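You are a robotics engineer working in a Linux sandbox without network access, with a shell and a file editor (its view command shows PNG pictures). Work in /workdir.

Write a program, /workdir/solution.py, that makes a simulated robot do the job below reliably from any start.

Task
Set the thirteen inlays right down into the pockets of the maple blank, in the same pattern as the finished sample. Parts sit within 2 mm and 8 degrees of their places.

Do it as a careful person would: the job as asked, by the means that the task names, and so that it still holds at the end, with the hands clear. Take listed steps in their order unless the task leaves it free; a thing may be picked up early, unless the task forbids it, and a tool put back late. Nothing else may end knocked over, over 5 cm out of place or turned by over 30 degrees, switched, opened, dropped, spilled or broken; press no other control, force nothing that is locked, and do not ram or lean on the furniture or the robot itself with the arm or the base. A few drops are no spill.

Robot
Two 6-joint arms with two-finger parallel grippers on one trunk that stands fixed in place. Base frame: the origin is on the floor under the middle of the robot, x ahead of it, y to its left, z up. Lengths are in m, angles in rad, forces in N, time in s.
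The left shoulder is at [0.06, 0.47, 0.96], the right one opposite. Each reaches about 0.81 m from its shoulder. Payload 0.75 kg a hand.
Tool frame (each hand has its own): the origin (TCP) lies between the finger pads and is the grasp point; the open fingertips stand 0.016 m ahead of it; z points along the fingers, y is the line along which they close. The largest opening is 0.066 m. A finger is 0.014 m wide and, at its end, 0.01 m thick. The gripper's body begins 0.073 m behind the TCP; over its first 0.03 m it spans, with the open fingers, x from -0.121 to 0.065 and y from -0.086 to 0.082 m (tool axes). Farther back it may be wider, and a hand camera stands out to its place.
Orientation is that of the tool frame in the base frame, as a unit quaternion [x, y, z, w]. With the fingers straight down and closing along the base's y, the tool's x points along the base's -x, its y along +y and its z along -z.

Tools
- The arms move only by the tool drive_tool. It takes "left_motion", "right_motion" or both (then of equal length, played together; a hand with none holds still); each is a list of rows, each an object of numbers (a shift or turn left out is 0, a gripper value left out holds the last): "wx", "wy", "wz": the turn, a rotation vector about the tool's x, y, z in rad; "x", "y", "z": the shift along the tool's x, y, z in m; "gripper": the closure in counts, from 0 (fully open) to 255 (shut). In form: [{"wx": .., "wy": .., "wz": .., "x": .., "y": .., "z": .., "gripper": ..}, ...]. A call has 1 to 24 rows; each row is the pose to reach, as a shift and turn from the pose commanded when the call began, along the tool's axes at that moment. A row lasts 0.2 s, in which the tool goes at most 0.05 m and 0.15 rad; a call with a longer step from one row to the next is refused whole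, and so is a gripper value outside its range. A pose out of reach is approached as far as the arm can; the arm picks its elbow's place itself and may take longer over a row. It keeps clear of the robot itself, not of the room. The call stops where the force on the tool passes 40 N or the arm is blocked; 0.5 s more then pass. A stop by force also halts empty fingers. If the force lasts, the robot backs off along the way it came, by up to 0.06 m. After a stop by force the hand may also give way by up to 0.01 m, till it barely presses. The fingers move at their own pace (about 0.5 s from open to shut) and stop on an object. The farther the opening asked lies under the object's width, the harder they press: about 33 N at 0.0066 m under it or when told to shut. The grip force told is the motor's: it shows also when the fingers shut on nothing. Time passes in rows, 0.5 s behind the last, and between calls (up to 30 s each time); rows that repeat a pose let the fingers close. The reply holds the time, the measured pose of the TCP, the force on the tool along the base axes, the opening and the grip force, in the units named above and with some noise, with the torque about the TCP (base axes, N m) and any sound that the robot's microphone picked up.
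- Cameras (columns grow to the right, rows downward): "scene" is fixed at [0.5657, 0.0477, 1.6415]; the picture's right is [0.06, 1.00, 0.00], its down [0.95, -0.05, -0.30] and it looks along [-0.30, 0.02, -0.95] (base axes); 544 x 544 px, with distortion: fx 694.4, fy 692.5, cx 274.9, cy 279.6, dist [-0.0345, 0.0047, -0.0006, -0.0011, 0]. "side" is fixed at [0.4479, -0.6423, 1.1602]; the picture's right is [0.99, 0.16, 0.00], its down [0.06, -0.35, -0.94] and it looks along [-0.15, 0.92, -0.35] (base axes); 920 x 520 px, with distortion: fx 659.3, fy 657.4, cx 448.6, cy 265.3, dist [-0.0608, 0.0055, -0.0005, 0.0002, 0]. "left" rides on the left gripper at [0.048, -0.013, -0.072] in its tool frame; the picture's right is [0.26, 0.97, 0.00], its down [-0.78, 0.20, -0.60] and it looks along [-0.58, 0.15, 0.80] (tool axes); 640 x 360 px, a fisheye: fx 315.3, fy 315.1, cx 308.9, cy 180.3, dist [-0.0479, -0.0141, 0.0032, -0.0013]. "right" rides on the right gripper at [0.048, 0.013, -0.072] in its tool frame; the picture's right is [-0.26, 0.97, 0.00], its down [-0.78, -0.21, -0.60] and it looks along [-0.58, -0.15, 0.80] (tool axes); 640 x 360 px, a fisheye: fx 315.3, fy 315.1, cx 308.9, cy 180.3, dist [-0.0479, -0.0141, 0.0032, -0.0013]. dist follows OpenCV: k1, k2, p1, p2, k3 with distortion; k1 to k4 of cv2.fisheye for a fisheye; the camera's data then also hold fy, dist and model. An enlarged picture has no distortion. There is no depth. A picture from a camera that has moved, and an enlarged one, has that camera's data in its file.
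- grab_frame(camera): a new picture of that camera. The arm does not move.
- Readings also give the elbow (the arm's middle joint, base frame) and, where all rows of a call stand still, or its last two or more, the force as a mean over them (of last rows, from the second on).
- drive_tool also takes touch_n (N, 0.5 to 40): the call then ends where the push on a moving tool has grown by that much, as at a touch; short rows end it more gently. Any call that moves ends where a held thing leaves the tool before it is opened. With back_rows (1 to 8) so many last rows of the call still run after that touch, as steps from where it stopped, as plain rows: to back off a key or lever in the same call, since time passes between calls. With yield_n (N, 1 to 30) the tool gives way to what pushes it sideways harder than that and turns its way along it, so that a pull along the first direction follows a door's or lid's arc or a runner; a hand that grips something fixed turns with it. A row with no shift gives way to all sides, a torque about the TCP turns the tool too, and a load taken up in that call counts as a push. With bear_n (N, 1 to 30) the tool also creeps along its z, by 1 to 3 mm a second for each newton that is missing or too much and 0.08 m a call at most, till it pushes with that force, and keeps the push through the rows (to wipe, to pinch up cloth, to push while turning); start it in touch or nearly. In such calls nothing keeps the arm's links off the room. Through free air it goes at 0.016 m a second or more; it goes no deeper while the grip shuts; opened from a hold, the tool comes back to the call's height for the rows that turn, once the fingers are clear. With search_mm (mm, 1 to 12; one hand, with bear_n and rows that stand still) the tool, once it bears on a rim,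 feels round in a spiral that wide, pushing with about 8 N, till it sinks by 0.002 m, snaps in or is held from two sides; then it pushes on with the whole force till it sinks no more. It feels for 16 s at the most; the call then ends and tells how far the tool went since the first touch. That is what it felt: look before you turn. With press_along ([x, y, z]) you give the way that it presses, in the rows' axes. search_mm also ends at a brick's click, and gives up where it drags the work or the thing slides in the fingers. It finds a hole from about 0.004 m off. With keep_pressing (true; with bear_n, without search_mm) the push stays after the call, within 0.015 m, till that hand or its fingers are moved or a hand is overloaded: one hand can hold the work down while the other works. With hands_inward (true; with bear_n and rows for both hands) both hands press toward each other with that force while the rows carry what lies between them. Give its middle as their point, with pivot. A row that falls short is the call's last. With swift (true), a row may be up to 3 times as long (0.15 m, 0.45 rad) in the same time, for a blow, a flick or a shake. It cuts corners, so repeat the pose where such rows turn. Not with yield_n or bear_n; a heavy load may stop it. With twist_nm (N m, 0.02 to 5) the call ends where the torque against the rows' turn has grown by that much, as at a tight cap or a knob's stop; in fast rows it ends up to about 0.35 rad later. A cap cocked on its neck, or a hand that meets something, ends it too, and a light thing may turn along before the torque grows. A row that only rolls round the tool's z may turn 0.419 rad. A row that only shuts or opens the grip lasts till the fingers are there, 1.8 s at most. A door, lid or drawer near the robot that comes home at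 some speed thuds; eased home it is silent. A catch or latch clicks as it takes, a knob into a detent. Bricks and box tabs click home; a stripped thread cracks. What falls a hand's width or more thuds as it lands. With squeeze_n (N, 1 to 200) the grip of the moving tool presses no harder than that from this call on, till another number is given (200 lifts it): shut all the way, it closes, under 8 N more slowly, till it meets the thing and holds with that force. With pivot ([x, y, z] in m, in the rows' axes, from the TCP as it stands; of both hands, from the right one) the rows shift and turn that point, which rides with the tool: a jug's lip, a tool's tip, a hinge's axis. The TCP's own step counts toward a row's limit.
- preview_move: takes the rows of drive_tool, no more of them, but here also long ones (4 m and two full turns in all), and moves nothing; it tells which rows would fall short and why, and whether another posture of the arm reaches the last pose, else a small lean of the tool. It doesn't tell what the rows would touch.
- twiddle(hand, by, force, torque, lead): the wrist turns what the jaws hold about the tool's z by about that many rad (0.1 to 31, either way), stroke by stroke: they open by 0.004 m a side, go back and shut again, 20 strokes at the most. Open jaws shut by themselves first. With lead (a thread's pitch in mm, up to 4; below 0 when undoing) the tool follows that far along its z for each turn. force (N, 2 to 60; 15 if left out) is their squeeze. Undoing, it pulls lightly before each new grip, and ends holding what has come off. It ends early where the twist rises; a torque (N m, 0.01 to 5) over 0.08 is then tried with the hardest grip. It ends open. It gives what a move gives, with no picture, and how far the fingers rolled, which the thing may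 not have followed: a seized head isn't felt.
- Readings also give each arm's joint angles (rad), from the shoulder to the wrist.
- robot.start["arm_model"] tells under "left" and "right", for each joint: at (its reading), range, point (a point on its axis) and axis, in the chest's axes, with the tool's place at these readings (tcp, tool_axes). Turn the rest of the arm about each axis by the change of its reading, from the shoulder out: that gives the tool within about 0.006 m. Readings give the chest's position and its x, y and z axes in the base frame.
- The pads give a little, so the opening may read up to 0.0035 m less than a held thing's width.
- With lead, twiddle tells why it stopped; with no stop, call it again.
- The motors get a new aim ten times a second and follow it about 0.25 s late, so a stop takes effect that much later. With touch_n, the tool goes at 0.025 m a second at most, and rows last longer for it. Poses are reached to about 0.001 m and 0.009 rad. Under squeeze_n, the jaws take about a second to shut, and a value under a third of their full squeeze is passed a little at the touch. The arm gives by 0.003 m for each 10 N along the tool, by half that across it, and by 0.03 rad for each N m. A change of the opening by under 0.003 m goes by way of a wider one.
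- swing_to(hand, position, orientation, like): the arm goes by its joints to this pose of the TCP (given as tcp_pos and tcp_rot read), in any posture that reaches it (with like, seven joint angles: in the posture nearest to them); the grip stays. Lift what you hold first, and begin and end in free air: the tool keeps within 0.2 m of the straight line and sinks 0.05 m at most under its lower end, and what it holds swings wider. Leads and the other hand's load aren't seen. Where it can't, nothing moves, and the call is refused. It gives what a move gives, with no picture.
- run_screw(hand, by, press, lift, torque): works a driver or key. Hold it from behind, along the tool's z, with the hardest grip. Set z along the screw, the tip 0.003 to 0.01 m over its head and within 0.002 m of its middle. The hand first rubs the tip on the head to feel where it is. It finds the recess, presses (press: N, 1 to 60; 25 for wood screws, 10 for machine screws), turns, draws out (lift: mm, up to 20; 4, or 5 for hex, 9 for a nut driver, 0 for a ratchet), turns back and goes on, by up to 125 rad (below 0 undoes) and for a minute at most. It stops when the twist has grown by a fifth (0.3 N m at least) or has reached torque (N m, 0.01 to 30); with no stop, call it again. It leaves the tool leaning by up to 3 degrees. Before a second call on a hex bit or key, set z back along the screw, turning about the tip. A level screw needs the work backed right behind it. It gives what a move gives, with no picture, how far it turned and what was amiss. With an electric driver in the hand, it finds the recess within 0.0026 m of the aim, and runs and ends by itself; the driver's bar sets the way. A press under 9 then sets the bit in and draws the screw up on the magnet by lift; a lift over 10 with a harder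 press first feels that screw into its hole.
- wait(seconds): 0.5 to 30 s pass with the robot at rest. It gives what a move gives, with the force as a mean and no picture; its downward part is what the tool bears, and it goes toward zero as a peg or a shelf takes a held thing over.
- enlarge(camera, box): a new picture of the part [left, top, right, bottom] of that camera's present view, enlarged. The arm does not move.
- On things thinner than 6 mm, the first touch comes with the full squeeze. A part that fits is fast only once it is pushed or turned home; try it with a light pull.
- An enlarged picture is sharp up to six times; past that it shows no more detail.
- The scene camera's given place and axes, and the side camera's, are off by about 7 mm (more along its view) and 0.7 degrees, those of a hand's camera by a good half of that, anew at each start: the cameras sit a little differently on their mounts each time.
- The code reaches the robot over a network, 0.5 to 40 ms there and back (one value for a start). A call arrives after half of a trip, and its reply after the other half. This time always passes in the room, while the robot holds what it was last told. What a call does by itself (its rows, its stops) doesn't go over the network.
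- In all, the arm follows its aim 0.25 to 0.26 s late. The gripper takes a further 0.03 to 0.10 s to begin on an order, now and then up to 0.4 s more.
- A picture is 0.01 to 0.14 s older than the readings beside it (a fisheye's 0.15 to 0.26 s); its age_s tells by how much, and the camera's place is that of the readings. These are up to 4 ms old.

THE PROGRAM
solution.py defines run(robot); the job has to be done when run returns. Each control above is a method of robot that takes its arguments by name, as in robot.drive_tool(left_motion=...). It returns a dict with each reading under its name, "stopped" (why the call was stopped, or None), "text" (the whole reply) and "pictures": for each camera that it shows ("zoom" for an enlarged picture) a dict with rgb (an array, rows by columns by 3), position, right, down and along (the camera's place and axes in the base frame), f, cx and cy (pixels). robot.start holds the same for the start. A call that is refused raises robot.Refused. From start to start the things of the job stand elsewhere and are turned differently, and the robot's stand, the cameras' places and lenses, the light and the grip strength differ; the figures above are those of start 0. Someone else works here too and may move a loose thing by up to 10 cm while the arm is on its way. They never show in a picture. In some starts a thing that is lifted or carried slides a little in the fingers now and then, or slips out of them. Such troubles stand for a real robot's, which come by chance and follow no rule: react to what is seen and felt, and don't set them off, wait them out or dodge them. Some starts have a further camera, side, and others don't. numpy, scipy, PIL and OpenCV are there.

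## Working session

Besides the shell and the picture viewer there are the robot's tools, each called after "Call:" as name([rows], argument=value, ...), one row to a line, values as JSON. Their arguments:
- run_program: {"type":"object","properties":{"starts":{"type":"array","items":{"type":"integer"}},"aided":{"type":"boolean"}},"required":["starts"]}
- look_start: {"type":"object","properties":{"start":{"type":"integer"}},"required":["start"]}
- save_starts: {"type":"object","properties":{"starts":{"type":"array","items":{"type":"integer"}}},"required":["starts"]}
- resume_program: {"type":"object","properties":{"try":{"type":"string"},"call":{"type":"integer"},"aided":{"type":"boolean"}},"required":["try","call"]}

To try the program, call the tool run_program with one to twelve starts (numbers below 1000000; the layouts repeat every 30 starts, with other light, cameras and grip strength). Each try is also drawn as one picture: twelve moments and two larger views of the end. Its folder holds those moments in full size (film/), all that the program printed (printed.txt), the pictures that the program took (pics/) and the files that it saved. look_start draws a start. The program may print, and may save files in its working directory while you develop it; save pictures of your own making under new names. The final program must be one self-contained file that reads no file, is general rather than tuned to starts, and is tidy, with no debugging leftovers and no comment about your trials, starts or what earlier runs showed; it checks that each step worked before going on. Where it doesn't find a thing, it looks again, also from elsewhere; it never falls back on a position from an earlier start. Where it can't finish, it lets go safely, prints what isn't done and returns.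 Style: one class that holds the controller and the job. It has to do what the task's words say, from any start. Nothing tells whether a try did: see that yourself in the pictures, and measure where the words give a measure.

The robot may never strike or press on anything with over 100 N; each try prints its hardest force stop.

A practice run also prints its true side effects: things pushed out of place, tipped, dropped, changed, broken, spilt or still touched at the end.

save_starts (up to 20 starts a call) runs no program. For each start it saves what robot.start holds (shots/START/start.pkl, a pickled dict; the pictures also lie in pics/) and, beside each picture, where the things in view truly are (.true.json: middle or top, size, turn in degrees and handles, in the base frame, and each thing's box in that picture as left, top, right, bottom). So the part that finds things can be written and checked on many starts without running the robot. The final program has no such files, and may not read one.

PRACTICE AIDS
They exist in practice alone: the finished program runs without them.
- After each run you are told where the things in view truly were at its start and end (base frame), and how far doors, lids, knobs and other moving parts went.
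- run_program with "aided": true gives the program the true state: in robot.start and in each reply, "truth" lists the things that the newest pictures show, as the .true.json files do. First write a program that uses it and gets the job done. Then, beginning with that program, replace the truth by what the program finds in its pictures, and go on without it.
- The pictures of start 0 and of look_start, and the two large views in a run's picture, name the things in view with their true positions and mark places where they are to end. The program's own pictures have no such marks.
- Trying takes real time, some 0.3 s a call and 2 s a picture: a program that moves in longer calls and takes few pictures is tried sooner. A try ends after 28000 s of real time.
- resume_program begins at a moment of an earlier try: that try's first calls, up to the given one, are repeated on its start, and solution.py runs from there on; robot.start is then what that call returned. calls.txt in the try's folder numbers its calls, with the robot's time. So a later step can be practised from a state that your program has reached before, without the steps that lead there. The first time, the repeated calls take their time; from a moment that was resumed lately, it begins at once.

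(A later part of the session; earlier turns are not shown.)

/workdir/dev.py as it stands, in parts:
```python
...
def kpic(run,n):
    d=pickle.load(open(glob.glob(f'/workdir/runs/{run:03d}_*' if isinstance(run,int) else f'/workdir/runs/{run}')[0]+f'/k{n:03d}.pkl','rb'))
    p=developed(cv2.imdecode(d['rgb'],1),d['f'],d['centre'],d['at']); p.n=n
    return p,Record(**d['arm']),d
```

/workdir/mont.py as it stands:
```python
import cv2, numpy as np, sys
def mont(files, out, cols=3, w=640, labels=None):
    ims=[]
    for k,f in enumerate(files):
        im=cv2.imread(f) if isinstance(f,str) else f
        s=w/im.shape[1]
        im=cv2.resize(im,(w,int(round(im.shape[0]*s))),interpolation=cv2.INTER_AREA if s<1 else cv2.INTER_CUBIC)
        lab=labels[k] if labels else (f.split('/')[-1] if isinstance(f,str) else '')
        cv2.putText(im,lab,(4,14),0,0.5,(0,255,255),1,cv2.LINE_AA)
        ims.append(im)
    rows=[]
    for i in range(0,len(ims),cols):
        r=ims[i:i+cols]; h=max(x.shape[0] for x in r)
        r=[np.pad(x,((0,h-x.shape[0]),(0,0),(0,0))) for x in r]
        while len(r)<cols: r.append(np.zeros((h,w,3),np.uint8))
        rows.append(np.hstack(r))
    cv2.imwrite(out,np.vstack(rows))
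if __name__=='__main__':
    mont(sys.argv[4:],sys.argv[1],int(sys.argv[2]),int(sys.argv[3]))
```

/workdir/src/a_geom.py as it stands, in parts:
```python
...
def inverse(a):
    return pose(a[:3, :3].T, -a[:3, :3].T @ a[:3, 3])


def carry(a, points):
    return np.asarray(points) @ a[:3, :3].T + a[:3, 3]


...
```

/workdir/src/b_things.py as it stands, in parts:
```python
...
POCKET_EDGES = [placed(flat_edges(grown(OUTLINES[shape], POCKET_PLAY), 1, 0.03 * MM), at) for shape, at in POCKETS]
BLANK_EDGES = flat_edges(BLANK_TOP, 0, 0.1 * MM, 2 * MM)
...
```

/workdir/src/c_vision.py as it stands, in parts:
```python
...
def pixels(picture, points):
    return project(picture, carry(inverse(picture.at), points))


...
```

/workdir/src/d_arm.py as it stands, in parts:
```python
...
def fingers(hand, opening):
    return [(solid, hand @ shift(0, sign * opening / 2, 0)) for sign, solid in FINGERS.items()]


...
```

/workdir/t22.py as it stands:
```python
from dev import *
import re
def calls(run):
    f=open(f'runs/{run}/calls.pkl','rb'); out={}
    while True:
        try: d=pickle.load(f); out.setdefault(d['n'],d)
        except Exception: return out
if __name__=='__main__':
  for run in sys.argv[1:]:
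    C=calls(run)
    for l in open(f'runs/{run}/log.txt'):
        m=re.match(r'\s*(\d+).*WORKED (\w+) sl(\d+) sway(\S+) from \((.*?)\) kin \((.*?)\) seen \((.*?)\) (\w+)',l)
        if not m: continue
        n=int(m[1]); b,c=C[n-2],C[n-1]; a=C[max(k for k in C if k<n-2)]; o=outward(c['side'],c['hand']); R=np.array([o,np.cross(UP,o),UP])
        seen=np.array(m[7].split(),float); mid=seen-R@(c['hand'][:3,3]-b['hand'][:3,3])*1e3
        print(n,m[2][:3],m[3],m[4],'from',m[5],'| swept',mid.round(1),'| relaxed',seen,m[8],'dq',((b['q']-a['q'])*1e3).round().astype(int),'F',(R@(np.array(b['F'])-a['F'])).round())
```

```bash
cd /workdir && python3 t22.py 019_start31 019_start45 | cut -c1-190
```

```text
78 arr 25 1.8 from -1.5 -0.9 9.0 | swept [2.7 1.9 4.8] | relaxed [2.8 2.3 4.9] RIM dq [  0  21 -23  19  -3 -10] F [-5.  1.  4.]
94 arr 24 1.8 from -1.5 0.8 7.3 | swept [-0.1 -0.5  3.4] | relaxed [-0.  -0.6  3.1] RIM dq [ -3  14 -15   2   2  -7] F [-3. -0.  2.]
122 bar 25 1.8 from -1.3 -0.3 8.3 | swept [ 3.3 -0.6  3.7] | relaxed [ 4.5 -0.3  6. ] RIM dq [ -3  26 -37   7   2  -5] F [-8. -0.  2.]
132 bar 25 1.8 from -2.1 -0.3 7.0 | swept [1.3 0.2 3.8] | relaxed [1.1 0.1 3.2] RIM dq [  2  16 -18  -4  -6   5] F [-5.  1.  5.]
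143 bar 26 2.5 from -2.4 -0.9 8.0 | swept [ 3.1 -2.   4.4] | relaxed [ 3.5 -1.9  4.5] RIM dq [ -2  16 -16  -7 -17   7] F [-5. -1.  1.]
154 bar 25 1.2 from -0.4 0.6 12.1 | swept [3.3 1.3 3.6] | relaxed [3.6 1.6 4.1] RIM dq [  0  30 -30   0  -3   0] F [-2. -0.  1.]
165 bar 25 2.5 from -1.8 -0.8 6.5 | swept [2.1 0.3 4.1] | relaxed [1.8 0.1 4.6] RIM dq [  2  10  -9  -7 -18  12] F [-6. -1.  1.]
174 bar 25 3.2 from -1.0 -0.5 7.2 | swept [3.5 1.3 4.2] | relaxed [3.4 1.3 4.2] RIM dq [  5  21 -28 -12   0   3] F [-2. -0.  3.]
211 bar 41 1.8 from 0.1 -0.1 7.8 | swept [3.3 0.5 4.7] | relaxed [3.6 0.8 4.8] RIM dq [ -1  14 -15  -5 -11  -3] F [-1.  0.  1.]
219 bar 41 1.8 from 0.1 0.1 8.3 | swept [2.9 0.3 4.8] | relaxed [2.8 0.6 4.8] RIM dq [-10  25 -51  43   6 -34] F [6. 1. 1.]
235 bar 41 2.5 from -0.7 0.0 7.5 | swept [ 1.3 -0.8  3.3] | relaxed [ 1.  -0.8  2. ] IN dq [  0  17 -16 -10  -1   5] F [-3. -1.  2.]
258 dot 37 1.8 from -1.5 -0.3 9.9 | swept [4.4 0.5 4.9] | relaxed [5.  0.8 5.3] RIM dq [  1  25 -30   2 -16   4] F [-2.  1.  2.]
267 dot 37 1.8 from -1.2 -1.3 8.6 | swept [ 5.3 -0.6  5.2] | relaxed [ 6.4 -0.4  6.8] RIM dq [  3  33 -51  -7   3   7] F [-5. -0.  3.]
276 dot 37 2.5 from -0.6 -0.6 9.4 | swept [ 3.7 -0.5  4. ] | relaxed [5.  0.2 8.6] RIM dq [  1  23 -28   1  -9  -5] F [-2.  2.  3.]
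289 dot 37 1.2 from -0.5 -0.1 8.9 | swept [2.6 0.9 4.5] | relaxed [3.1 1.1 4.4] RIM dq [  2  14 -10   0 -14  -5] F [-6. -1.  1.]
299 dot 37 2.5 from -0.2 -0.8 9.5 | swept [ 1.8 -0.4  4.7] | relaxed [2.3 0.3 4.7] RIM dq [  0  17 -19  -2  -3   3] F [-1.  0.  2.]
316 dot 37 3.2 from -0.7 0.4 9.3 | swept [3.9 0.7 4.1] | relaxed [4.5 1.  4.6] RIM dq [  2  26 -32   2  -4  -4] F [-0. -0.  1.]
360 bar 24 1.8 from -1.3 -0.0 8.2 | swept [ 1.3 -0.7  4.9] | relaxed [0.  0.1 4.6] RIM dq [ -4  14 -16   7  -4 -11] F [-3. -0.  2.]
369 bar 25 1.8 from -1.3 -0.5 7.3 | swept [ 1.  -0.1  3.7] | relaxed [ 1.1 -0.   4.2] RIM dq [  0  10  -5   9 -11  -9] F [-6.  0.  5.]
376 bar 25 2.5 from -1.3 0.5 9.2 | swept [4.2 1.3 4.6] | relaxed [4.5 1.  5.2] RIM dq [  0  14  -5  17 -29  -9] F [-1. -0. -0.]
387 bar 25 1.2 from -0.1 0.1 7.8 | swept [4.6 0.2 4.3] | relaxed [4.6 0.2 4.3] RIM dq [  0  16 -15   5 -10  -5] F [-0.  1.  1.]
397 bar 25 2.5 from -2.3 -0.2 9.4 | swept [ 1.4 -0.3  4.3] | relaxed [1.5 0.  4.4] RIM dq [  0  19 -17   7  -8  -8] F [-8. -2.  6.]
413 bar 24 3.2 from -0.9 1.1 8.3 | swept [ 0.7  0.1 -0.1] | relaxed [0.7 0.4 0. ] IN dq [ -2  23 -18   2  -4  -7] F [-2. -0.  2.]
442 bar 12 1.8 from -1.1 0.1 7.8 | swept [0.7 0.  0.6] | relaxed [ 0.3 -0.4  0.6] IN dq [ 2 17 -9 -5 -9 -1] F [-2. -0.  2.]
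464 dia 13 1.8 from -1.5 -0.1 8.5 | swept [3.8 0.9 4.7] | relaxed [3.6 0.5 5. ] RIM dq [  5  17 -18 -14 -12  11] F [ 2. -0.  8.]
475 dia 13 1.8 from -1.1 0.1 7.5 | swept [ 4.1 -0.5  4.1] | relaxed [ 5.7 -0.6  7. ] RIM dq [  5  18 -19 -16 -12   8] F [-1.  1. 10.]
483 dia 13 2.5 from -1.7 -0.3 9.6 | swept [ 2.8 -0.1  3.7] | relaxed [3.9 0.2 5.1] RIM dq [  1  19 -16  -5 -17  14] F [5. 1. 7.]
490 dia 12 1.2 from -1.6 -0.2 9.0 | swept [ 4.2 -0.5  4.3] | relaxed [ 4.1 -0.1  4.3] RIM dq [  2  21 -21  -5 -14  11] F [2. 1. 6.]
501 dia 12 2.5 from -1.5 -0.8 6.9 | swept [3.8 0.1 5. ] | relaxed [ 3.7 -0.3  4.5] RIM dq [  3  15 -20  -7  -9  11] F [1. 1. 9.]
513 dia 13 3.2 from -0.5 0.3 7.3 | swept [ 4.4 -0.5  4.7] | relaxed [ 5.8 -1.3  8.4] RIM dq [  0  14 -16  -5 -13   2] F [2. 1. 7.]
548 dot 18 1.8 from -2.0 1.0 6.4 | swept [ 0.6 -0.3  0.8] | relaxed [ 0.6 -0.3  0.8] IN dq [  0  10   3 -13 -23   9] F [-4.  0.  2.]
573 arr 6 1.8 from -1.1 -0.5 7.8 | swept [5.6 0.3 4.9] | relaxed [7.1 0.6 6.7] RIM dq [  2  14 -17  -5 -18   0] F [ 1.  0. 10.]
584 arr 5 1.8 from -2.1 -0.2 9.0 | swept [-0.3  1.3  1.4] | relaxed [-0.3  0.9  1.3] IN dq [  2  26 -26   2   5  -2] F [-0.  0. 10.]
617 bar 24 1.8 from -1.6 -0.6 9.1 | swept [ 0.2  0.8 -0.8] | relaxed [0.5 0.1 0.6] IN dq [ -2  28 -26   6  -2  -2] F [-10.   1.   4.]
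645 dot 24 1.8 from -0.9 -0.6 8.8 | swept [ 0.5 -0.5  0.9] | relaxed [ 0.1 -0.4  0.7] IN dq [  0  21 -16  -2  -2  -5] F [-9.  0.  2.]
669 dia 25 1.8 from -0.6 0.1 7.5 | swept [ 4.3 -0.8  5.2] | relaxed [ 4.6 -0.2  4.9] RIM dq [ -5   7   2  14 -29 -14] F [-2.  1.  1.]
680 dia 25 1.8 from -1.3 -0.2 8.9 | swept [4.1 0.9 5.4] | relaxed [4.3 1.1 5.5] RIM dq [  0  15 -14   4 -21  -3] F [ 4. -1.  0.]
688 dia 25 2.5 from -1.5 0.7 8.6 | swept [ 4.6 -0.8  4.8] | relaxed [ 4.6 -0.4  4.9] RIM dq [ -3  12   0  12 -38 -16] F [5. 1. 4.]
699 dia 24 1.2 from -0.4 -0.7 10.9 | swept [ 4.8 -0.2  4.9] | relaxed [ 5.4 -0.1  5.2] RIM dq [  2  26 -28   0  -6  -4] F [-8.  0.  4.]
708 dia 25 2.5 from -1.8 -0.8 7.1 | swept [ 5.4 -0.3  5.4] | relaxed [ 5.  -0.2  5.3] RIM dq [ -2  17 -21  11 -21 -17] F [-3.  0.  2.]
717 dia 24 3.2 from -0.9 -0.3 10.6 | swept [ 4.4 -1.   5.5] | relaxed [ 4.7 -1.8  5.5] RIM dq [ -3  27 -35   7  -1 -14] F [-3. -0.  1.]
764 dia 25 1.8 from -2.0 0.5 7.8 | swept [3.9 0.6 5. ] | relaxed [4.7 0.7 5.4] RIM dq [ -1  10  -2   9 -35 -12] F [-1.  0.  1.]
775 dia 25 1.8 from -0.4 0.7 11.5 | swept [5.2 0.2 6. ] | relaxed [5.8 0.2 5.6] RIM dq [ -3  26 -28  11 -10  -9] F [2. 1. 1.]
786 dia 24 2.5 from -0.3 -0.7 14.7 | swept [ 3.2 -0.2  5. ] | relaxed [3.2 0.2 5.1] RIM dq [  1  28 -21  -2 -10   4] F [-4.  0.  1.]
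796 dia 24 1.2 from -0.7 -0.4 6.3 | swept [-0.4 -0.3 -0.1] | relaxed [ 0.   0.2 -0.1] IN dq [ -2   4  16  11 -26 -12] F [-4.  1.  0.]
823 dot 30 1.8 from -2.2 -0.5 5.8 | swept [-1.  -0.2  0.2] | relaxed [-0.4 -0.2  1. ] IN dq [  0  20 -22   7   6 -16] F [-15.  -1.   0.]
850 loz 24 1.8 from -0.6 -0.0 8.7 | swept [-0.6 -0.3 -0.2] | relaxed [-0.3 -0.3  1.1] IN dq [  0  23 -19  -3   5  -2] F [-3.  1.  4.]
880 dot 31 1.8 from -0.9 -0.3 7.0 | swept [3.9 0.7 4.9] | relaxed [5.8 0.6 7.6] RIM dq [  4  19 -26 -10  -2   0] F [-5.  0.  2.]
891 dot 31 1.8 from -2.7 0.2 10.6 | swept [6.7 1.  5. ] | relaxed [ 7.5 -0.   7.6] RIM dq [ -2  36 -49   0  -3  -1] F [-1.  1.  2.]
902 dot 30 2.5 from -1.5 1.0 9.0 | swept [3.6 0.1 4.4] | relaxed [ 4.3 -0.6  9.3] RIM dq [ -2  24 -30  -5  -5   0] F [-5. -2.  3.]
913 dot 30 1.2 from -1.3 0.1 8.3 | swept [5.  0.4 5. ] | relaxed [5.4 0.3 5.3] RIM dq [  0  17 -18  -8 -19   5] F [-1.  1.  2.]
922 dot 30 2.5 from -1.9 -0.3 8.4 | swept [5.  1.5 4.9] | relaxed [4.6 1.2 6. ] RIM dq [  0  23 -28  -2 -11   0] F [-2. -0.  2.]
929 dot 30 3.2 from -1.5 -1.4 8.0 | swept [3.6 0.1 5.3] | relaxed [4.1 0.5 5.1] RIM dq [  2  17 -21  -6 -11   3] F [-8.  0.  2.]
965 dot 30 1.8 from -2.0 0.2 5.7 | swept [-0.2 -0.  -0.5] | relaxed [ 0.  -0.1  0.1] IN dq [ -1  19 -17   1  -2  -9] F [-8.  0.  2.]
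998 dia 19 1.8 from -0.2 -1.0 8.1 | swept [3.5 2.2 5.7] | relaxed [4.9 2.4 6.1] RIM dq [  3   6  -1   2 -22  12] F [-3.  0.  2.]
1012 dia 18 1.8 from -0.8 0.1 7.4 | swept [0.4 0.1 4.4] | relaxed [ 0.2 -0.3  4.9] RIM dq [ 0  8 -5 -3 -6 -5] F [-9.  1.  8.]
1023 dia 18 2.5 from -1.5 -0.9 8.9 | swept [0.7 0.3 0.3] | relaxed [ 0.1  0.1 -0.2] IN dq [  4   9  18  -9 -39  14] F [-1.  1.  2.]
59 arr 44 1.8 from -1.2 0.6 8.8 | swept [5.4 0.7 5.9] | relaxed [5.7 0.8 6.1] RIM dq [  0  21 -18  31  -7 -26] F [-2.  0.  8.]
67 arr 44 1.8 from -0.7 -0.9 9.9 | swept [4.6 2.2 5.7] | relaxed [4.8 1.7 5.9] RIM dq [  3  23 -26  12   2 -12] F [-1.  1.  6.]
78 arr 43 2.5 from -1.9 -0.7 7.8 | swept [-0.5 -0.9  0.7] | relaxed [-0.1 -0.7  1.3] IN dq [  0  21 -14   6  -2  -5] F [-6. -1.  6.]
133 bar 26 1.8 from -1.1 -0.5 7.6 | swept [2.  1.6 4.2] | relaxed [2.2 1.4 4. ] RIM dq [  3   8   0  14 -21 -17] F [1. 1. 2.]
143 bar 26 1.8 from -2.0 0.3 8.0 | swept [3.7 2.6 4.3] | relaxed [4.  2.6 4.6] RIM dq [  2  17 -16  16 -14  -7] F [-6.  1.  4.]
152 bar 26 2.5 from -1.8 0.5 9.3 | swept [ 5.8 -0.4  4.5] | relaxed [ 7.7 -1.   6.7] RIM dq [ -4  24 -21  21 -19 -17] F [-1.  1.  0.]
159 bar 26 1.2 from -0.5 -0.3 8.4 | swept [2.7 2.  4.8] | relaxed [2.1 2.5 3.7] RIM dq [  2   7   7  21 -27 -12] F [-3.  2.  2.]
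170 bar 25 2.5 from -2.1 0.2 10.0 | swept [ 0.7  0.1 -0.5] | relaxed [ 0.2  0.  -0.7] IN dq [ -4  28 -12  23 -12 -30] F [-6.  1.  5.]
204 bar 1 1.8 from -2.0 -0.4 5.1 | swept [6.3 1.3 4.5] | relaxed [7.  0.1 4.8] RIM dq [  0  14 -25   5 -12  -3] F [-0.  1.  9.]
227 bar 0 1.8 from 0.7 -0.1 9.4 | swept [0.9 0.  2.2] | relaxed [0.7 0.  2.2] IN dq [  0  12   0   1 -12  -6] F [-7. -0.  2.]
284 dot 1 1.8 from -1.0 0.9 8.4 | swept [4.6 1.4 5.9] | relaxed [4.7 1.4 5.8] RIM dq [  0   4   1   2 -30   0] F [-1. -0.  9.]
295 dot 1 1.8 from -2.5 0.8 6.8 | swept [ 3.9 -2.3  5.2] | relaxed [ 4.8 -2.3  6.3] RIM dq [  0   7  -9 -13 -25   2] F [-1.  1.  2.]
306 dot 2 2.5 from -2.7 0.0 7.9 | swept [3.9 2.5 6.1] | relaxed [5.2 2.5 6.1] RIM dq [  9  12 -18 -14 -15  14] F [-1.  0.  6.]
316 dot 0 1.2 from -1.2 0.7 8.0 | swept [ 0.5 -0.3  1.9] | relaxed [ 0.5 -0.3  1.9] IN dq [  0  14  -5  -7 -10   2] F [-5. -0.  0.]
356 arr 1 1.8 from -1.4 1.0 7.2 | swept [6.4 0.1 5.5] | relaxed [7.5 0.1 7. ] RIM dq [ -2  14 -20   2 -18  -7] F [-3.  2.  5.]
364 arr 1 1.8 from -1.6 -0.5 8.7 | swept [ 3.7 -0.8  5.2] | relaxed [ 5.2 -0.8  6.1] RIM dq [  2  20 -24  -7  -4   1] F [-7.  1.  4.]
373 arr 1 2.5 from -1.3 0.1 8.6 | swept [4.  1.4 4.9] | relaxed [3.1 1.  5.5] RIM dq [  0  21 -26   4   2  -5] F [-1. -0.  5.]
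386 arr 1 1.2 from -1.5 0.8 8.9 | swept [-0.1  0.1  0.1] | relaxed [-0.2  0.1  1. ] IN dq [ -1  19  -5   0 -15 -14] F [-4. -0.  2.]
442 dia 0 1.8 from -1.8 0.3 8.7 | swept [ 0.4 -0.6  4.4] | relaxed [ 0.4 -0.6  4.4] RIM dq [  0  21 -27  -2   9  -3] F [-2.  0. 10.]
453 dia 1 1.8 from -1.2 -0.7 8.8 | swept [ 1.3 -0.5  4.5] | relaxed [ 0.2 -0.1  1.1] IN dq [  0  21 -25   2   7   0] F [-8. -0.  8.]
487 bar 31 1.8 from -1.3 1.0 7.3 | swept [3.  0.8 3.6] | relaxed [3.  0.8 3.7] RIM dq [ -4  11  -7  -3 -23   2] F [-3. -1.  1.]
503 bar 31 1.8 from -1.5 -0.3 7.2 | swept [2.5 1.5 2.7] | relaxed [2.8 1.4 4.3] RIM dq [  2  18 -18  -7 -10   5] F [-5. -0.  0.]
511 bar 30 2.5 from -2.3 -1.1 7.9 | swept [2.4 0.2 2.2] | relaxed [2.2 0.5 2.5] IN dq [  0  19 -15  -5 -19   0] F [-1.  1.  1.]
639 bar 20 1.8 from -1.6 1.3 9.0 | swept [4.4 0.4 4.6] | relaxed [6.1 0.1 5.8] RIM dq [ -1  11  -2 -10 -35   9] F [-3. -0.  2.]
654 bar 19 1.8 from -2.1 0.6 6.7 | swept [4.  0.1 5.8] | relaxed [ 4.5 -0.2  6. ] RIM dq [  0   8  -9  -7 -25   3] F [-2. -1.  4.]
665 bar 18 2.5 from -1.7 0.1 7.7 | swept [ 1.2 -0.1  5.2] | relaxed [ 1.7 -0.5  6.2] RIM dq [  0  15 -20  -7   2   7] F [-9.  0.  7.]
676 bar 19 1.2 from -2.2 1.1 10.4 | swept [ 0.3 -0.1  4.7] | relaxed [0.8 0.3 5.3] RIM dq [  2  17 -12 -12 -10   6] F [-10.  -1.   6.]
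696 bar 18 2.5 from -1.1 -1.2 9.2 | swept [2.2 1.1 4.8] | relaxed [0.5 2.6 5.6] RIM dq [  7  21 -26  -5   5   5] F [-7.  1.  4.]
707 bar 18 3.2 from -2.4 -0.8 5.3 | swept [1.3 0.4 4.4] | relaxed [1.1 0.1 4.5] RIM dq [  2  16 -26   0   9   7] F [-10.   1.   6.]
754 bar 18 1.8 from -1.0 -0.3 9.1 | swept [5.  1.9 4.2] | relaxed [5.  1.9 4.2] RIM dq [  0  24 -29   7  -5  -2] F [-1.  0.  4.]
771 bar 18 1.8 from -0.4 0.2 11.4 | swept [ 0.6 -0.2  4.4] | relaxed [ 1.2 -0.2  5.1] RIM dq [ -2  21 -19   2   0   0] F [-8.  2.  6.]
779 bar 19 2.5 from -0.2 0.1 9.5 | swept [ 2.5 -1.8  4.4] | relaxed [ 3.4 -2.1  5. ] RIM dq [  0  12  -3 -12 -21  11] F [1. 1. 6.]
836 bar 18 1.8 from -0.6 0.2 8.6 | swept [0.8 0.  3.6] | relaxed [ 0.5 -0.1  4.7] RIM dq [  0   9   0  -5 -14  11] F [-1.  2.  9.]
853 bar 19 1.8 from -0.0 -0.3 9.1 | swept [0.9 0.2 4.4] | relaxed [0.9 0.2 4.4] RIM dq [  1   5   9  -7 -19   7] F [-8.  0.  4.]
866 bar 18 2.5 from -1.6 0.8 7.6 | swept [0.8 0.4 2.3] | relaxed [-0.3  0.6  1.4] IN dq [ -1  11  -2   0 -16  -3] F [-5.  1.  2.]
902 dot 18 1.8 from -1.5 0.7 9.6 | swept [-0.5 -1.   0.5] | relaxed [-0.5 -1.   0.9] IN dq [  0  25 -19  -7   2  -7] F [-5.  1.  4.]
929 bar 30 1.8 from -0.4 -0.1 8.0 | swept [1.2 0.  3.9] | relaxed [ 1.2 -0.   3.9] RIM dq [  0   5   7  -7 -19   9] F [-3. -0.  4.]
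940 bar 30 1.8 from -2.6 -0.7 6.6 | swept [ 0.7 -0.2  3.6] | relaxed [ 0.8 -0.2  3.7] RIM dq [  4  25 -36  -8  14   0] F [-9. -1.  3.]
964 dot 30 1.8 from -1.3 0.2 6.8 | swept [4.5 0.9 4.6] | relaxed [5.1 1.3 5.5] RIM dq [  0  21 -31   2  -2   0] F [-3.  0.  3.]
981 dot 30 1.8 from -1.4 -0.4 8.9 | swept [0.7 0.1 0.6] | relaxed [0.7 0.1 0.5] IN dq [  2  28 -31  -7   7   5] F [-8.  1.  3.]
1014 loz 26 1.8 from -0.0 -0.6 6.9 | swept [ 1.9 -1.5  3.4] | relaxed [ 1.8 -1.3  3.8] RIM dq [  0   9  -3 -11 -10  10] F [-8. -0.  2.]
1025 loz 26 1.8 from -1.6 0.6 10.1 | swept [ 1.6 -0.9  3.3] | relaxed [ 1.7 -0.8  3.9] RIM dq [  0  16  -4 -16 -21  13] F [-1. -0.  4.]
1032 loz 26 2.5 from -2.2 -0.1 9.0 | swept [3.6 0.2 4.3] | relaxed [2.6 0.2 4.5] RIM dq [  1  28 -35  -7   2  -4] F [-4. -0.  1.]
1041 loz 26 1.2 from -1.3 0.0 7.4 | swept [ 3.1 -2.   3.9] | relaxed [ 2.6 -1.8  3.7] RIM dq [ -3  12  -7 -10 -18   7] F [-1. -0.  1.]
1050 loz 26 2.5 from -0.8 -0.6 9.8 | swept [-0.1  0.5  0. ] | relaxed [-0.7  0.3 -0.1] IN dq [  1  17   2  -7 -19  10] F [-4.  1.  0.]
1084 dot 12 1.8 from -1.1 -0.2 11.2 | swept [ 2.5 -1.6  5.6] | relaxed [ 2.5 -1.5  5.3] RIM dq [  0  22 -23  -6  -2   0] F [1. 1. 5.]
1092 dot 13 1.8 from -1.4 -0.8 10.1 | swept [4.  0.5 5.7] | relaxed [6.1 0.9 9.8] RIM dq [  0  21 -28   3  -7   2] F [-0.  0.  7.]
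1106 dot 12 2.5 from -1.7 0.1 6.3 | swept [0.1 0.3 0.4] | relaxed [ 0.7 -0.1  1.1] IN dq [  0  16 -12  -2  -7  -5] F [-0.  0.  8.]
1155 dia 19 1.8 from -0.6 0.7 8.3 | swept [4.8 0.5 5.2] | relaxed [5.  0.2 4.8] RIM dq [ -4  11  -4  13 -27 -19] F [-5.  1.  1.]
1164 dia 19 1.8 from -1.7 -0.3 7.5 | swept [ 3.6 -0.6  4.7] | relaxed [ 3.6 -1.1  4.7] RIM dq [  0  16 -19  -4 -11 -11] F [-2.  0.  2.]
1185 dia 19 2.5 from -1.3 -0.3 6.1 | swept [ 4.  -1.   4.6] | relaxed [ 4.2 -1.1  5.2] RIM dq [ -3  14 -19   7 -11  -3] F [-2. -1.  1.]
1196 dia 20 1.2 from -0.8 -0.2 7.8 | swept [4.  0.3 4.3] | relaxed [4.9 0.3 5. ] RIM dq [ -2   5   7   9 -38  -7] F [2. 1. 7.]
1215 dia 18 2.5 from -1.6 -0.9 9.2 | swept [ 0.9  0.6 -0. ] | relaxed [ 0.9  0.3 -0.1] IN dq [  4  29 -26  -5   0  -2] F [-5. -0.  2.]
```

```bash
cd /workdir && grep -n -A22 "def feel_in" src_old/m_job.py; grep -n -A32 "def insert" src_old/m_job.py; grep -h -E "drive_tool|  off|MISHAP|seated|HOME" runs/014_start1/log.txt | sed -e 's/ q \[.*//' | cut -c1-230 | head -90
```

```text
701:    def feel_in(self, arm, width):
702-        """Lowers the held inlay and feels round for the pocket; then takes the strain off the arm."""
703-        down = -hand_at(arm.side, arm.command)[2, :3]
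704-        self.take_readings(self.robot.drive_tool(**{arm.side + '_motion': [{}] * 4}, bear_n=4, search_mm=width,
705-                                                 press_along=down.tolist()))
706-        arm.command, arm.doubt = arm.joints, 5.0
707-        self.doubt_blank(1.5 * MM, 0.5 * DEG)
708-        if arm.opening < arm.held.width - 4 * MM:
709-            raise Mishap(f'the {arm.held.colour} {arm.held.shape} left the fingers')
710-
711-    def insert(self, arm, pocket, end):
712-        """Brings the held inlay into its pocket and lets it go there."""
713-        held = arm.held
714-        self.travel(arm, shift(0, 0, POCKET_DEPTH + 14 * MM) @ end @ inverse(held.at))
715-        for width in (4, 5, 6, 8):
716-            self.sight_pocket(arm, pocket, 5 * MM)
717-            way = self.best_delivery(arm, [self.seat_goal(pocket)])
718-            if way.cost > 9:
719-                raise Mishap(f'the {held.colour} {held.shape} sits badly in the fingers')
720-            spin = inverse(way.goal.at) @ way.end
721-            if np.linalg.norm(gap(self.hand(arm) @ held.at, way.end)[3:]) > 0.3:
722-                self.travel(arm, shift(0, 0, POCKET_DEPTH + 14 * MM) @ way.end @ inverse(held.at))
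723-            for _ in range(3):
711:    def insert(self, arm, pocket, end):
712-        """Brings the held inlay into its pocket and lets it go there."""
713-        held = arm.held
714-        self.travel(arm, shift(0, 0, POCKET_DEPTH + 14 * MM) @ end @ inverse(held.at))
715-        for width in (4, 5, 6, 8):
716-            self.sight_pocket(arm, pocket, 5 * MM)
717-            way = self.best_delivery(arm, [self.seat_goal(pocket)])
718-            if way.cost > 9:
719-                raise Mishap(f'the {held.colour} {held.shape} sits badly in the fingers')
720-            spin = inverse(way.goal.at) @ way.end
721-            if np.linalg.norm(gap(self.hand(arm) @ held.at, way.end)[3:]) > 0.3:
722-                self.travel(arm, shift(0, 0, POCKET_DEPTH + 14 * MM) @ way.end @ inverse(held.at))
723-            for _ in range(3):
724-                hover = shift(0, 0, POCKET_DEPTH + 3 * MM) @ self.blank @ SEATS[pocket] @ spin @ inverse(held.at)
725-                self.settle(arm, hover, 1.0 * MM, 1.5 * MM)
726-                if np.linalg.norm(self.sight_pocket(arm, pocket, 3 * MM)[:2]) < 1.5 * MM:
727-                    break
728-            self.follow(arm, self.line(arm, shift(0, 0, -POCKET_DEPTH - 5 * MM) @ hover, 2 * MM), free=False)
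729-            if self.off_seat(arm, pocket)[2] > 2 * MM:
730-                self.feel_in(arm, width)
731-            self.send(arm, [self.posture(arm, shift(0, 0, -2 * MM) @ self.hand(arm)) - SAG] * 2)
732-            arm.direction = np.zeros(6)
733-            off = self.sight_pocket(arm, pocket, 4 * MM, clear=False)
734-            if off[2] < 2.6 * MM and np.linalg.norm(off[:2]) < 2.5 * MM:
735-                return self.let_go(arm)
736-            self.withdraw(arm, 14 * MM)
737-        raise Mishap(f'the {held.colour} {held.shape} does not go into its pocket')
738-
739-    def sits(self, picture, pocket):
740-        """Whether a picture, in which the blank has been fitted, shows the right inlay right down in a pocket."""
741-        seat, (colour, shape), bodies = self.blank @ SEATS[pocket], self.kind(pocket), picture.bodies
742-        picture.bodies = [(solid, at) for solid, at in bodies if np.linalg.norm(at[:3, 3] - seat[:3, 3]) > 5 * MM]
743-        picture.bodies += [(SOLIDS[POCKETS[k][0]], self.blank @ SEATS[k]) for k in self.done - {pocket}]
  54    98   off (-0.2 -0.2 18.4) tilt 0.3
  58   103   off (-0.6 0.6 7.6) tilt 0.4
  59   121   ! drive_tool stopped in row 4 (right hand): it sank and bears again, or is held from two sides; the commanded pose is now the measured one ['the right tool went since the first touch: [0.0003, -0.0011, -0.003]']
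  61   122   off (0.1 0.2 0.7) tilt 1.2
  81   163   off (0.2 2.9 17.5) tilt 1.2
  83   165   off (0.5 -1.0 8.0) tilt 0.5
  84   175   ! drive_tool stopped in row 4 (right hand): it sank and bears again, or is held from two sides; the commanded pose is now the measured one ['the right tool went since the first touch: [-0.001, -0.0004, -0.0049]']
  86   176   off (3.7 -0.5 1.5) tilt 11.5
  88   179   off (5.1 2.0 19.6) tilt 2.5
  94   188   off (-0.1 -1.5 8.7) tilt 0.9
  98   193   off (-0.3 -0.4 7.8) tilt 0.2
  99   209   ! drive_tool stopped in row 4 (right hand): it sank and bears again, or is held from two sides; the commanded pose is now the measured one ['the right tool went since the first touch: [0.0035, -0.0009, -0.0054]']
 101   210   off (5.1 -1.3 1.0) tilt 11.3
 103   213   off (3.7 1.9 19.2) tilt 1.1
 107   218   off (0.4 -1.8 9.7) tilt 0.4
 109   221   off (-0.1 0.1 9.1) tilt 0.4
 110   234   ! drive_tool stopped in row 4 (right hand): it sank and bears again, or is held from two sides; the commanded pose is now the measured one ['the right tool went since the first touch: [0.0011, -0.0023, -0.0052]']
 112   234   off (3.5 -1.0 -0.4) tilt 0.3
 114   237   off (3.5 1.3 19.0) tilt 0.8
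 117   240   off (-0.3 0.3 10.1) tilt 0.1
 118   255   ! drive_tool stopped in row 4 (right hand): it sank and bears again, or is held from two sides; the commanded pose is now the measured one ['the right tool went since the first touch: [0.0019, -0.0019, -0.0051]']
 120   256   off (4.5 -1.1 0.0) tilt 0.9
 121   258 MISHAP the black bar does not go into its pocket
 154   314   off (-0.5 -0.5 15.9) tilt 0.8
 160   321   off (-0.7 0.6 8.5) tilt 0.4
 161   340   ! drive_tool None ['the left tool went since the first touch: [0.0, -0.0012, 0.0]']
 163   340   off (0.0 -0.3 -0.5) tilt 0.4
 184   389   off (-2.8 1.0 20.6) tilt 0.7
 190   398   off (-0.0 -0.4 8.9) tilt 0.2
 191   409   ! drive_tool stopped in row 4 (left hand): it sank and bears again, or is held from two sides; the commanded pose is now the measured one ['the left tool went since the first touch: [-0.0014, 0.0005, -0.0036]']
 193   410   off (0.0 -0.4 -0.4) tilt 1.2
 221   454   off (1.5 -0.1 12.9) tilt 0.4
 225   460   off (-0.7 0.8 7.0) tilt 0.4
 226   477   ! drive_tool None ['the right tool went since the first touch: [0.0006, -0.0019, -0.0049]']
 228   478   off (1.0 1.2 0.3) tilt 0.7
 234   487 MISHAP the purple diamond does not sit in its pocket
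 257   518   off (2.7 -1.6 18.3) tilt 0.5
 263   527   off (0.4 -0.4 8.1) tilt 0.5
 264   540   ! drive_tool stopped in row 4 (left hand): it sank and bears again, or is held from two sides; the commanded pose is now the measured one ['the left tool went since the first touch: [-0.0016, 0.0007, -0.0045]']
 266   541   off (1.2 -0.7 -0.1) tilt 22.7
 290   588   off (-2.6 -0.1 15.1) tilt 1.5
 296   597   off (-0.1 0.4 7.0) tilt 1.3
 297   613   ! drive_tool stopped in row 4 (right hand): it sank and bears again, or is held from two sides; the commanded pose is now the measured one ['the right tool went since the first touch: [-0.003, -0.0035, -0.0032]']
 299   614   off (-0.5 -0.2 1.0) tilt 1.3
 318   654   off (4.8 -0.7 19.7) tilt 0.6
 324   664   off (2.6 0.3 7.2) tilt 0.2
 330   672   off (-0.2 0.7 10.1) tilt 0.5
 331   684   ! drive_tool stopped in row 4 (right hand): it sank and bears again, or is held from two sides; the commanded pose is now the measured one ['the right tool went since the first touch: [-0.0011, -0.0019, -0.0054]']
 333   685   off (0.2 0.3 0.0) tilt 0.6
 348   710 MISHAP the red dot is not under the hand
 375   754   off (0.2 -5.3 14.6) tilt 7.9
 378   759   off (0.5 -0.0 7.8) tilt 0.9
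 379   778   ! drive_tool None ['the left tool went since the first touch: [0.0014, 0.0, 0.0]']
 381   779   off (3.3 -0.2 -2.2) tilt 1.0
 383   782   off (3.1 -2.2 12.8) tilt 1.7
 388   790   off (-0.2 -0.0 7.8) tilt 0.3
 389   809   ! drive_tool None ['the left tool went since the first touch: [-0.0119, -0.0075, 0.0001]']
 391   810   off (-10.8 -7.9 -3.0) tilt 0.9
 393   813   off (-14.3 -10.8 12.3) tilt 1.1
 397   819   off (0.4 -0.5 10.2) tilt 0.4
 398   838   ! drive_tool None ['the left tool went since the first touch: [-0.004, -0.0059, 0.0002]']
 400   839   off (-3.7 -8.3 -3.3) tilt 1.5
 402   842   off (-8.2 -17.5 14.1) tilt 1.9
 408   851   off (-1.1 -0.2 6.8) tilt 1.4
 409   870   ! drive_tool None ['the left tool went since the first touch: [-0.0065, -0.0038, 0.0002]']
 411   872   off (-10.7 -12.1 -3.3) tilt 1.2
 412   874 MISHAP the black dot does not go into its pocket
 444   919   off (0.8 1.5 17.6) tilt 0.1
 450   927   off (1.1 0.1 8.6) tilt 0.1
 451   932   ! drive_tool stopped in row 4 (left hand): it sank and bears again, or is held from two sides; the commanded pose is now the measured one ['the left tool went since the first touch: [-0.0008, -0.0005, -0.005]']
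 453   933   off (0.9 -0.6 -0.6) tilt 0.8
 488   996   off (1.9 1.7 22.5) tilt 0.3
 488   996 MISHAP the red arrow sits badly in the fingers
 521  1061   off (3.7 -1.0 17.3) tilt 1.4
 524  1065   off (-0.4 0.8 5.9) tilt 1.0
 525  1075   ! drive_tool stopped in row 4 (left hand): it sank and bears again, or is held from two sides; the commanded pose is now the measured one ['the left tool went since the first touch: [-0.0023, 0.0009, -0.0045]']
 527  1076   off (-0.3 0.9 -2.0) tilt 2.3
 533  1086 MISHAP the red arrow does not sit in its pocket
 557  1120   off (-0.7 3.5 20.9) tilt 0.3
 562  1126   off (-0.3 -1.3 6.4) tilt 0.6
 563  1145   ! drive_tool None ['the right tool went since the first touch: [-0.002, -0.0005, -0.0011]']
 565  1146 MISHAP the black bar is not seen in the fingers
 601  1192   off (13.0 6.0 26.1) tilt 0.9
 607  1202   off (1.1 0.0 9.1) tilt 0.3
 608  1220   ! drive_tool None ['the right tool went since the first touch: [-0.0047, -0.0028, -0.0003]']
 610  1221   off (0.7 0.0 -0.5) tilt 1.2
 621  1242 MISHAP the red dot is not under the hand
 674  1347   off (0.0 0.7 17.1) tilt 1.2
 680  1357   off (-0.4 0.7 7.6) tilt 0.4
 681  1376   ! drive_tool None ['the left tool went since the first touch: [-0.0049, 0.0015, -0.0001]']
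```

```bash
cd /workdir && cat dev.py t21.py v.py; nproc; free -g; which gcc cc g++; python3 -c "import mujoco" ; grep -c . runs/019_start33/log.txt; grep -E "blank pic" runs/019_start33/log.txt | grep False | head -50
```

```text
import glob, json, pickle, time, sys
for f in sorted(glob.glob('/workdir/src/*.py')): exec(compile(open(f).read(),f,'exec'))
np.set_printoptions(precision=4,suppress=True,linewidth=200)
from mont import mont
def load(png):
    d=json.load(open(png[:-4]+'.json'))
    d={k:(np.array(v) if isinstance(v,list) else v) for k,v in d.items()}
    d['rgb']=cv2.imread(png)[:,:,::-1].copy()
    return d
def draw(pic,fits,scale=1,gain=1.0):
    im=np.clip(pic.rgb[:,:,::-1].astype(np.float32)*gain,0,255).astype(np.uint8)
    if scale!=1: im=cv2.resize(im,None,fx=scale,fy=scale,interpolation=cv2.INTER_CUBIC)
    for f in fits:
        if f is None or not hasattr(f,'edges'): continue
        for p,h in zip(project(pic,carry(f.at,f.edges.points)),f.hits):
            if np.abs(p).max()<5000: cv2.circle(im,tuple(np.round(((p+0.5)*scale-0.5)*16).astype(int)),14,(0,255,0) if h>0.4 else (255,0,255),-1,cv2.LINE_AA,4)
    return im
def show(six): return '[%s |%s]'%(' '.join('%6.2f'%x for x in six[:3]*1000),' '.join('%6.2f'%x for x in six[3:]/DEG))
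def kpic(run,n):
    d=pickle.load(open(glob.glob(f'/workdir/runs/{run:03d}_*' if isinstance(run,int) else f'/workdir/runs/{run}')[0]+f'/k{n:03d}.pkl','rb'))
    p=developed(cv2.imdecode(d['rgb'],1),d['f'],d['centre'],d['at']); p.n=n
    return p,Record(**d['arm']),d
from dev import *
import re
class R: start=pickle.load(open('/workdir/shots/0/start.pkl','rb'))
def replay(run,n,pocket,old=True):
    p,a,d=kpic(run,n); j=InlaySetter(R); j.colours='red black teal purple black red teal red black purple teal black red'.split()
    j.state[24:]=twist(d['blank'])[[0,1,5]]; j.done=set(d['done']); arm=j.arms[a.side]
    arm.mount=shift(3.8e-3*old,0,0)@a.mount; H=[p.at@inverse(arm.mount)]; j.hand=lambda arm:H[0]
    def learn(arm,spot,surprise,info): H[0]=spot@inverse(untwist(surprise))@inverse(spot)@H[0]
    j.learn=learn; block(p,fingers(H[0],a.opening)); seat=j.seat(pocket); block(p,[(SOLIDS[POCKETS[pocket][0]],seat)])
    ok=any(j.fit_blank(arm,p,pocket,r) for r in (4e-3,12e-3))
    p.bodies=[(s,at) for s,at in p.bodies if np.linalg.norm(at[:3,3]-seat[:3,3])>5e-3]+[(SOLIDS[POCKETS[k][0]],j.seat(k)) for k in j.done-{pocket}]
    return j,p
if __name__=='__main__':
  ims=[]
  for run in sorted(glob.glob('runs/01[457]_*')):
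    for l in open(run+'/log.txt'):
        m=re.search(r'(SITS|NOT SITTING) (\d+) pic (\d+)',l)
        if not m: continue
        k,n=int(m[2]),int(m[3]); j,p=replay(run[5:],n,k); seat=j.seat(k); c,s=j.kind(k); I=Record(colour=c,shape=s); B=BLANK_HEIGHT+1e-3
        A=refit_inlay(p,I,seat,scatter([.3e-3,.3e-3,.4e-3],[1*DEG,1*DEG,1.5*DEG]),0,B)
        F=refit_inlay(p,I,seat,scatter([.5e-3,.5e-3,3e-3],[5*DEG,5*DEG,2*DEG]),3e-3,B)
        print(run[5:],n,s[:3],m[1][0],'A s%.2f c%.2f'%(A.support,A.coloured),show(gap(seat,A.pose))[:22],'F s%.2f'%F.support,show(gap(seat,F.pose)),'d%.2f'%((F.merit-A.merit)/max(A.count,1)))
        if m[1][0]=='N':
            u=pixels(p,seat[:3,3]).astype(int); h=int(p.f*0.022/carry(inverse(p.at),seat[:3,3])[2]); ims.append(cv2.resize(draw(p,[A],gain=1.3)[max(u[1]-h,0):u[1]+h,max(u[0]-h,0):u[0]+h],(330,330)))
  ims+=[ims[0]*0]*(-len(ims)%4); cv2.imwrite('/tmp/m.png',cv2.vconcat([cv2.hconcat(ims[i:i+4]) for i in range(0,len(ims),4)]))
# v.py RUN START pics...  -> /tmp/m.png
import sys,cv2,numpy as np
from mont import mont
run,st=sys.argv[1:3]; a=sys.argv[3:]; crop=1.0; raw=False
if a[0].startswith('c'): crop=float(a[0][1:]); a=a[1:]
if a[0]=='raw': raw=True; a=a[1:]
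ims=[]
for n in a:
    d=f'/workdir/runs/{int(run):03d}_start{st}'
    if raw:
        import pickle; im=cv2.imdecode(pickle.load(open(f'{d}/k{int(n):03d}.pkl','rb'))['rgb'],1)[:,:,::-1]; im=(255*(im/255.)**.7).astype(np.uint8)
    else: im=cv2.imread(f'{d}/v{int(n):03d}.jpg')
    h,w=im.shape[:2]; m=int((1-crop)/2*h); k=int((1-crop)/2*w); ims.append(im[m:h-m,k:w-k].copy())
n=len(ims); cols=min(n,4) if n!=6 else 3
mont(ims,'/tmp/m.png',cols,{1:900,2:600,3:480}.get(cols,380),a)
2
               total        used        free      shared  buff/cache   available
Mem:               3           0           3           0           0           3
Swap:              0           0           0
1017
 101   198    blank pic 28 0 False s0.08 n20 
 101   198    blank pic 28 0 False s0.08 n21 
 137   276    blank pic 34 2 False s0.95 n4 
 137   276    blank pic 34 2 False s0.96 n4 
 188   356    blank pic 47 8 False s0.93 n5 
 188   356    blank pic 47 8 False s0.04 n25 
 540   950    blank pic 138 2 False s0.86 n5 
 540   950    blank pic 138 2 False s0.88 n5 
 623  1083    blank pic 154 0 False s0.00 n12 
 623  1083    blank pic 154 0 False s0.01 n11 
 669  1160    blank pic 164 8 False s0.98 n0 
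 669  1160    blank pic 164 8 False s0.78 n1 
 707  1229    blank pic 171 0 False s0.00 n8 
 707  1229    blank pic 171 0 False s0.01 n8 
 750  1301    blank pic 179 2 False s0.98 n11 
 750  1301    blank pic 179 2 False s0.98 n11 
 910  1584    blank pic 217 0 False s0.00 n4 
 910  1584    blank pic 217 0 False s0.00 n4 
 941  1635    blank pic 223 2 False s0.94 n6 
 941  1635    blank pic 223 2 False s0.95 n6 
 971  1684    blank pic 229 0 False s0.00 n1 
 971  1684    blank pic 229 0 False s0.00 n1 
1005  1739    blank pic 237 2 False s0.78 n5 
1005  1739    blank pic 237 2 False s0.00 n0 
1039  1813    blank pic 243 0 False s0.30 n53 
1044  1821    blank pic 245 0 False s0.63 n5 
1044  1821    blank pic 245 0 False s0.70 n6 
1082  1893    blank pic 252 2 False s0.92 n5 
1082  1893    blank pic 252 2 False s0.93 n4 
1136  1972    blank pic 266 0 False s0.65 n10 
1136  1972    blank pic 266 0 False s0.69 n10 
1165  2021    blank pic 272 2 False s0.00 n0 
1165  2021    blank pic 272 2 False s0.00 n0 which: no gcc in (/usr/local/sbin:/usr/local/bin:/usr/sbin:/usr/bin:/sbin:/bin)
which: no cc in (/usr/local/sbin:/usr/local/bin:/usr/sbin:/usr/bin:/sbin:/bin)
which: no g++ in (/usr/local/sbin:/usr/local/bin:/usr/sbin:/usr/bin:/sbin:/bin)
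```

```bash
cd /workdir && cat > t23.py <<'E'
from dev import *
ims=[];names=[]
run=sys.argv[1]
for n in map(int,sys.argv[2:]):
    p,a,d=kpic(run,n); H=p.at@inverse(a.mount); im=np.clip(255*(p.rgb[:,:,::-1]/255.)**0.7,0,255).astype(np.uint8).copy()
    for solid,at in fingers(H,a.held.width+0.2e-3 if a.held else a.opening):
        cv2.polylines(im,[cv2.convexHull(np.clip(pixels(p,carry(at,solid.corners)),-1e4,1e4).astype(np.int32))],True,(0,255,0),1,cv2.LINE_AA)
    for e in POCKET_EDGES+[BLANK_EDGES]:
        for q in pixels(p,carry(d['blank'],e.points)):
            if np.abs(q).max()<3000: cv2.circle(im,tuple(np.round(q).astype(int).tolist()),1,(255,255,0),-1)
    ims.append(im);names.append(str(n)); print(n,im.shape,p.f)
mont(ims,'/tmp/m.png',min(3,len(ims)),500,names)
E
python3 t23.py 019_start33 24 28 34 47 138 179
```

```text
24 (640, 640, 3) 535.7
28 (640, 640, 3) 523.2
34 (640, 640, 3) 576.0
47 (640, 640, 3) 560.5
138 (640, 640, 3) 586.9
179 (640, 640, 3) 527.8
```

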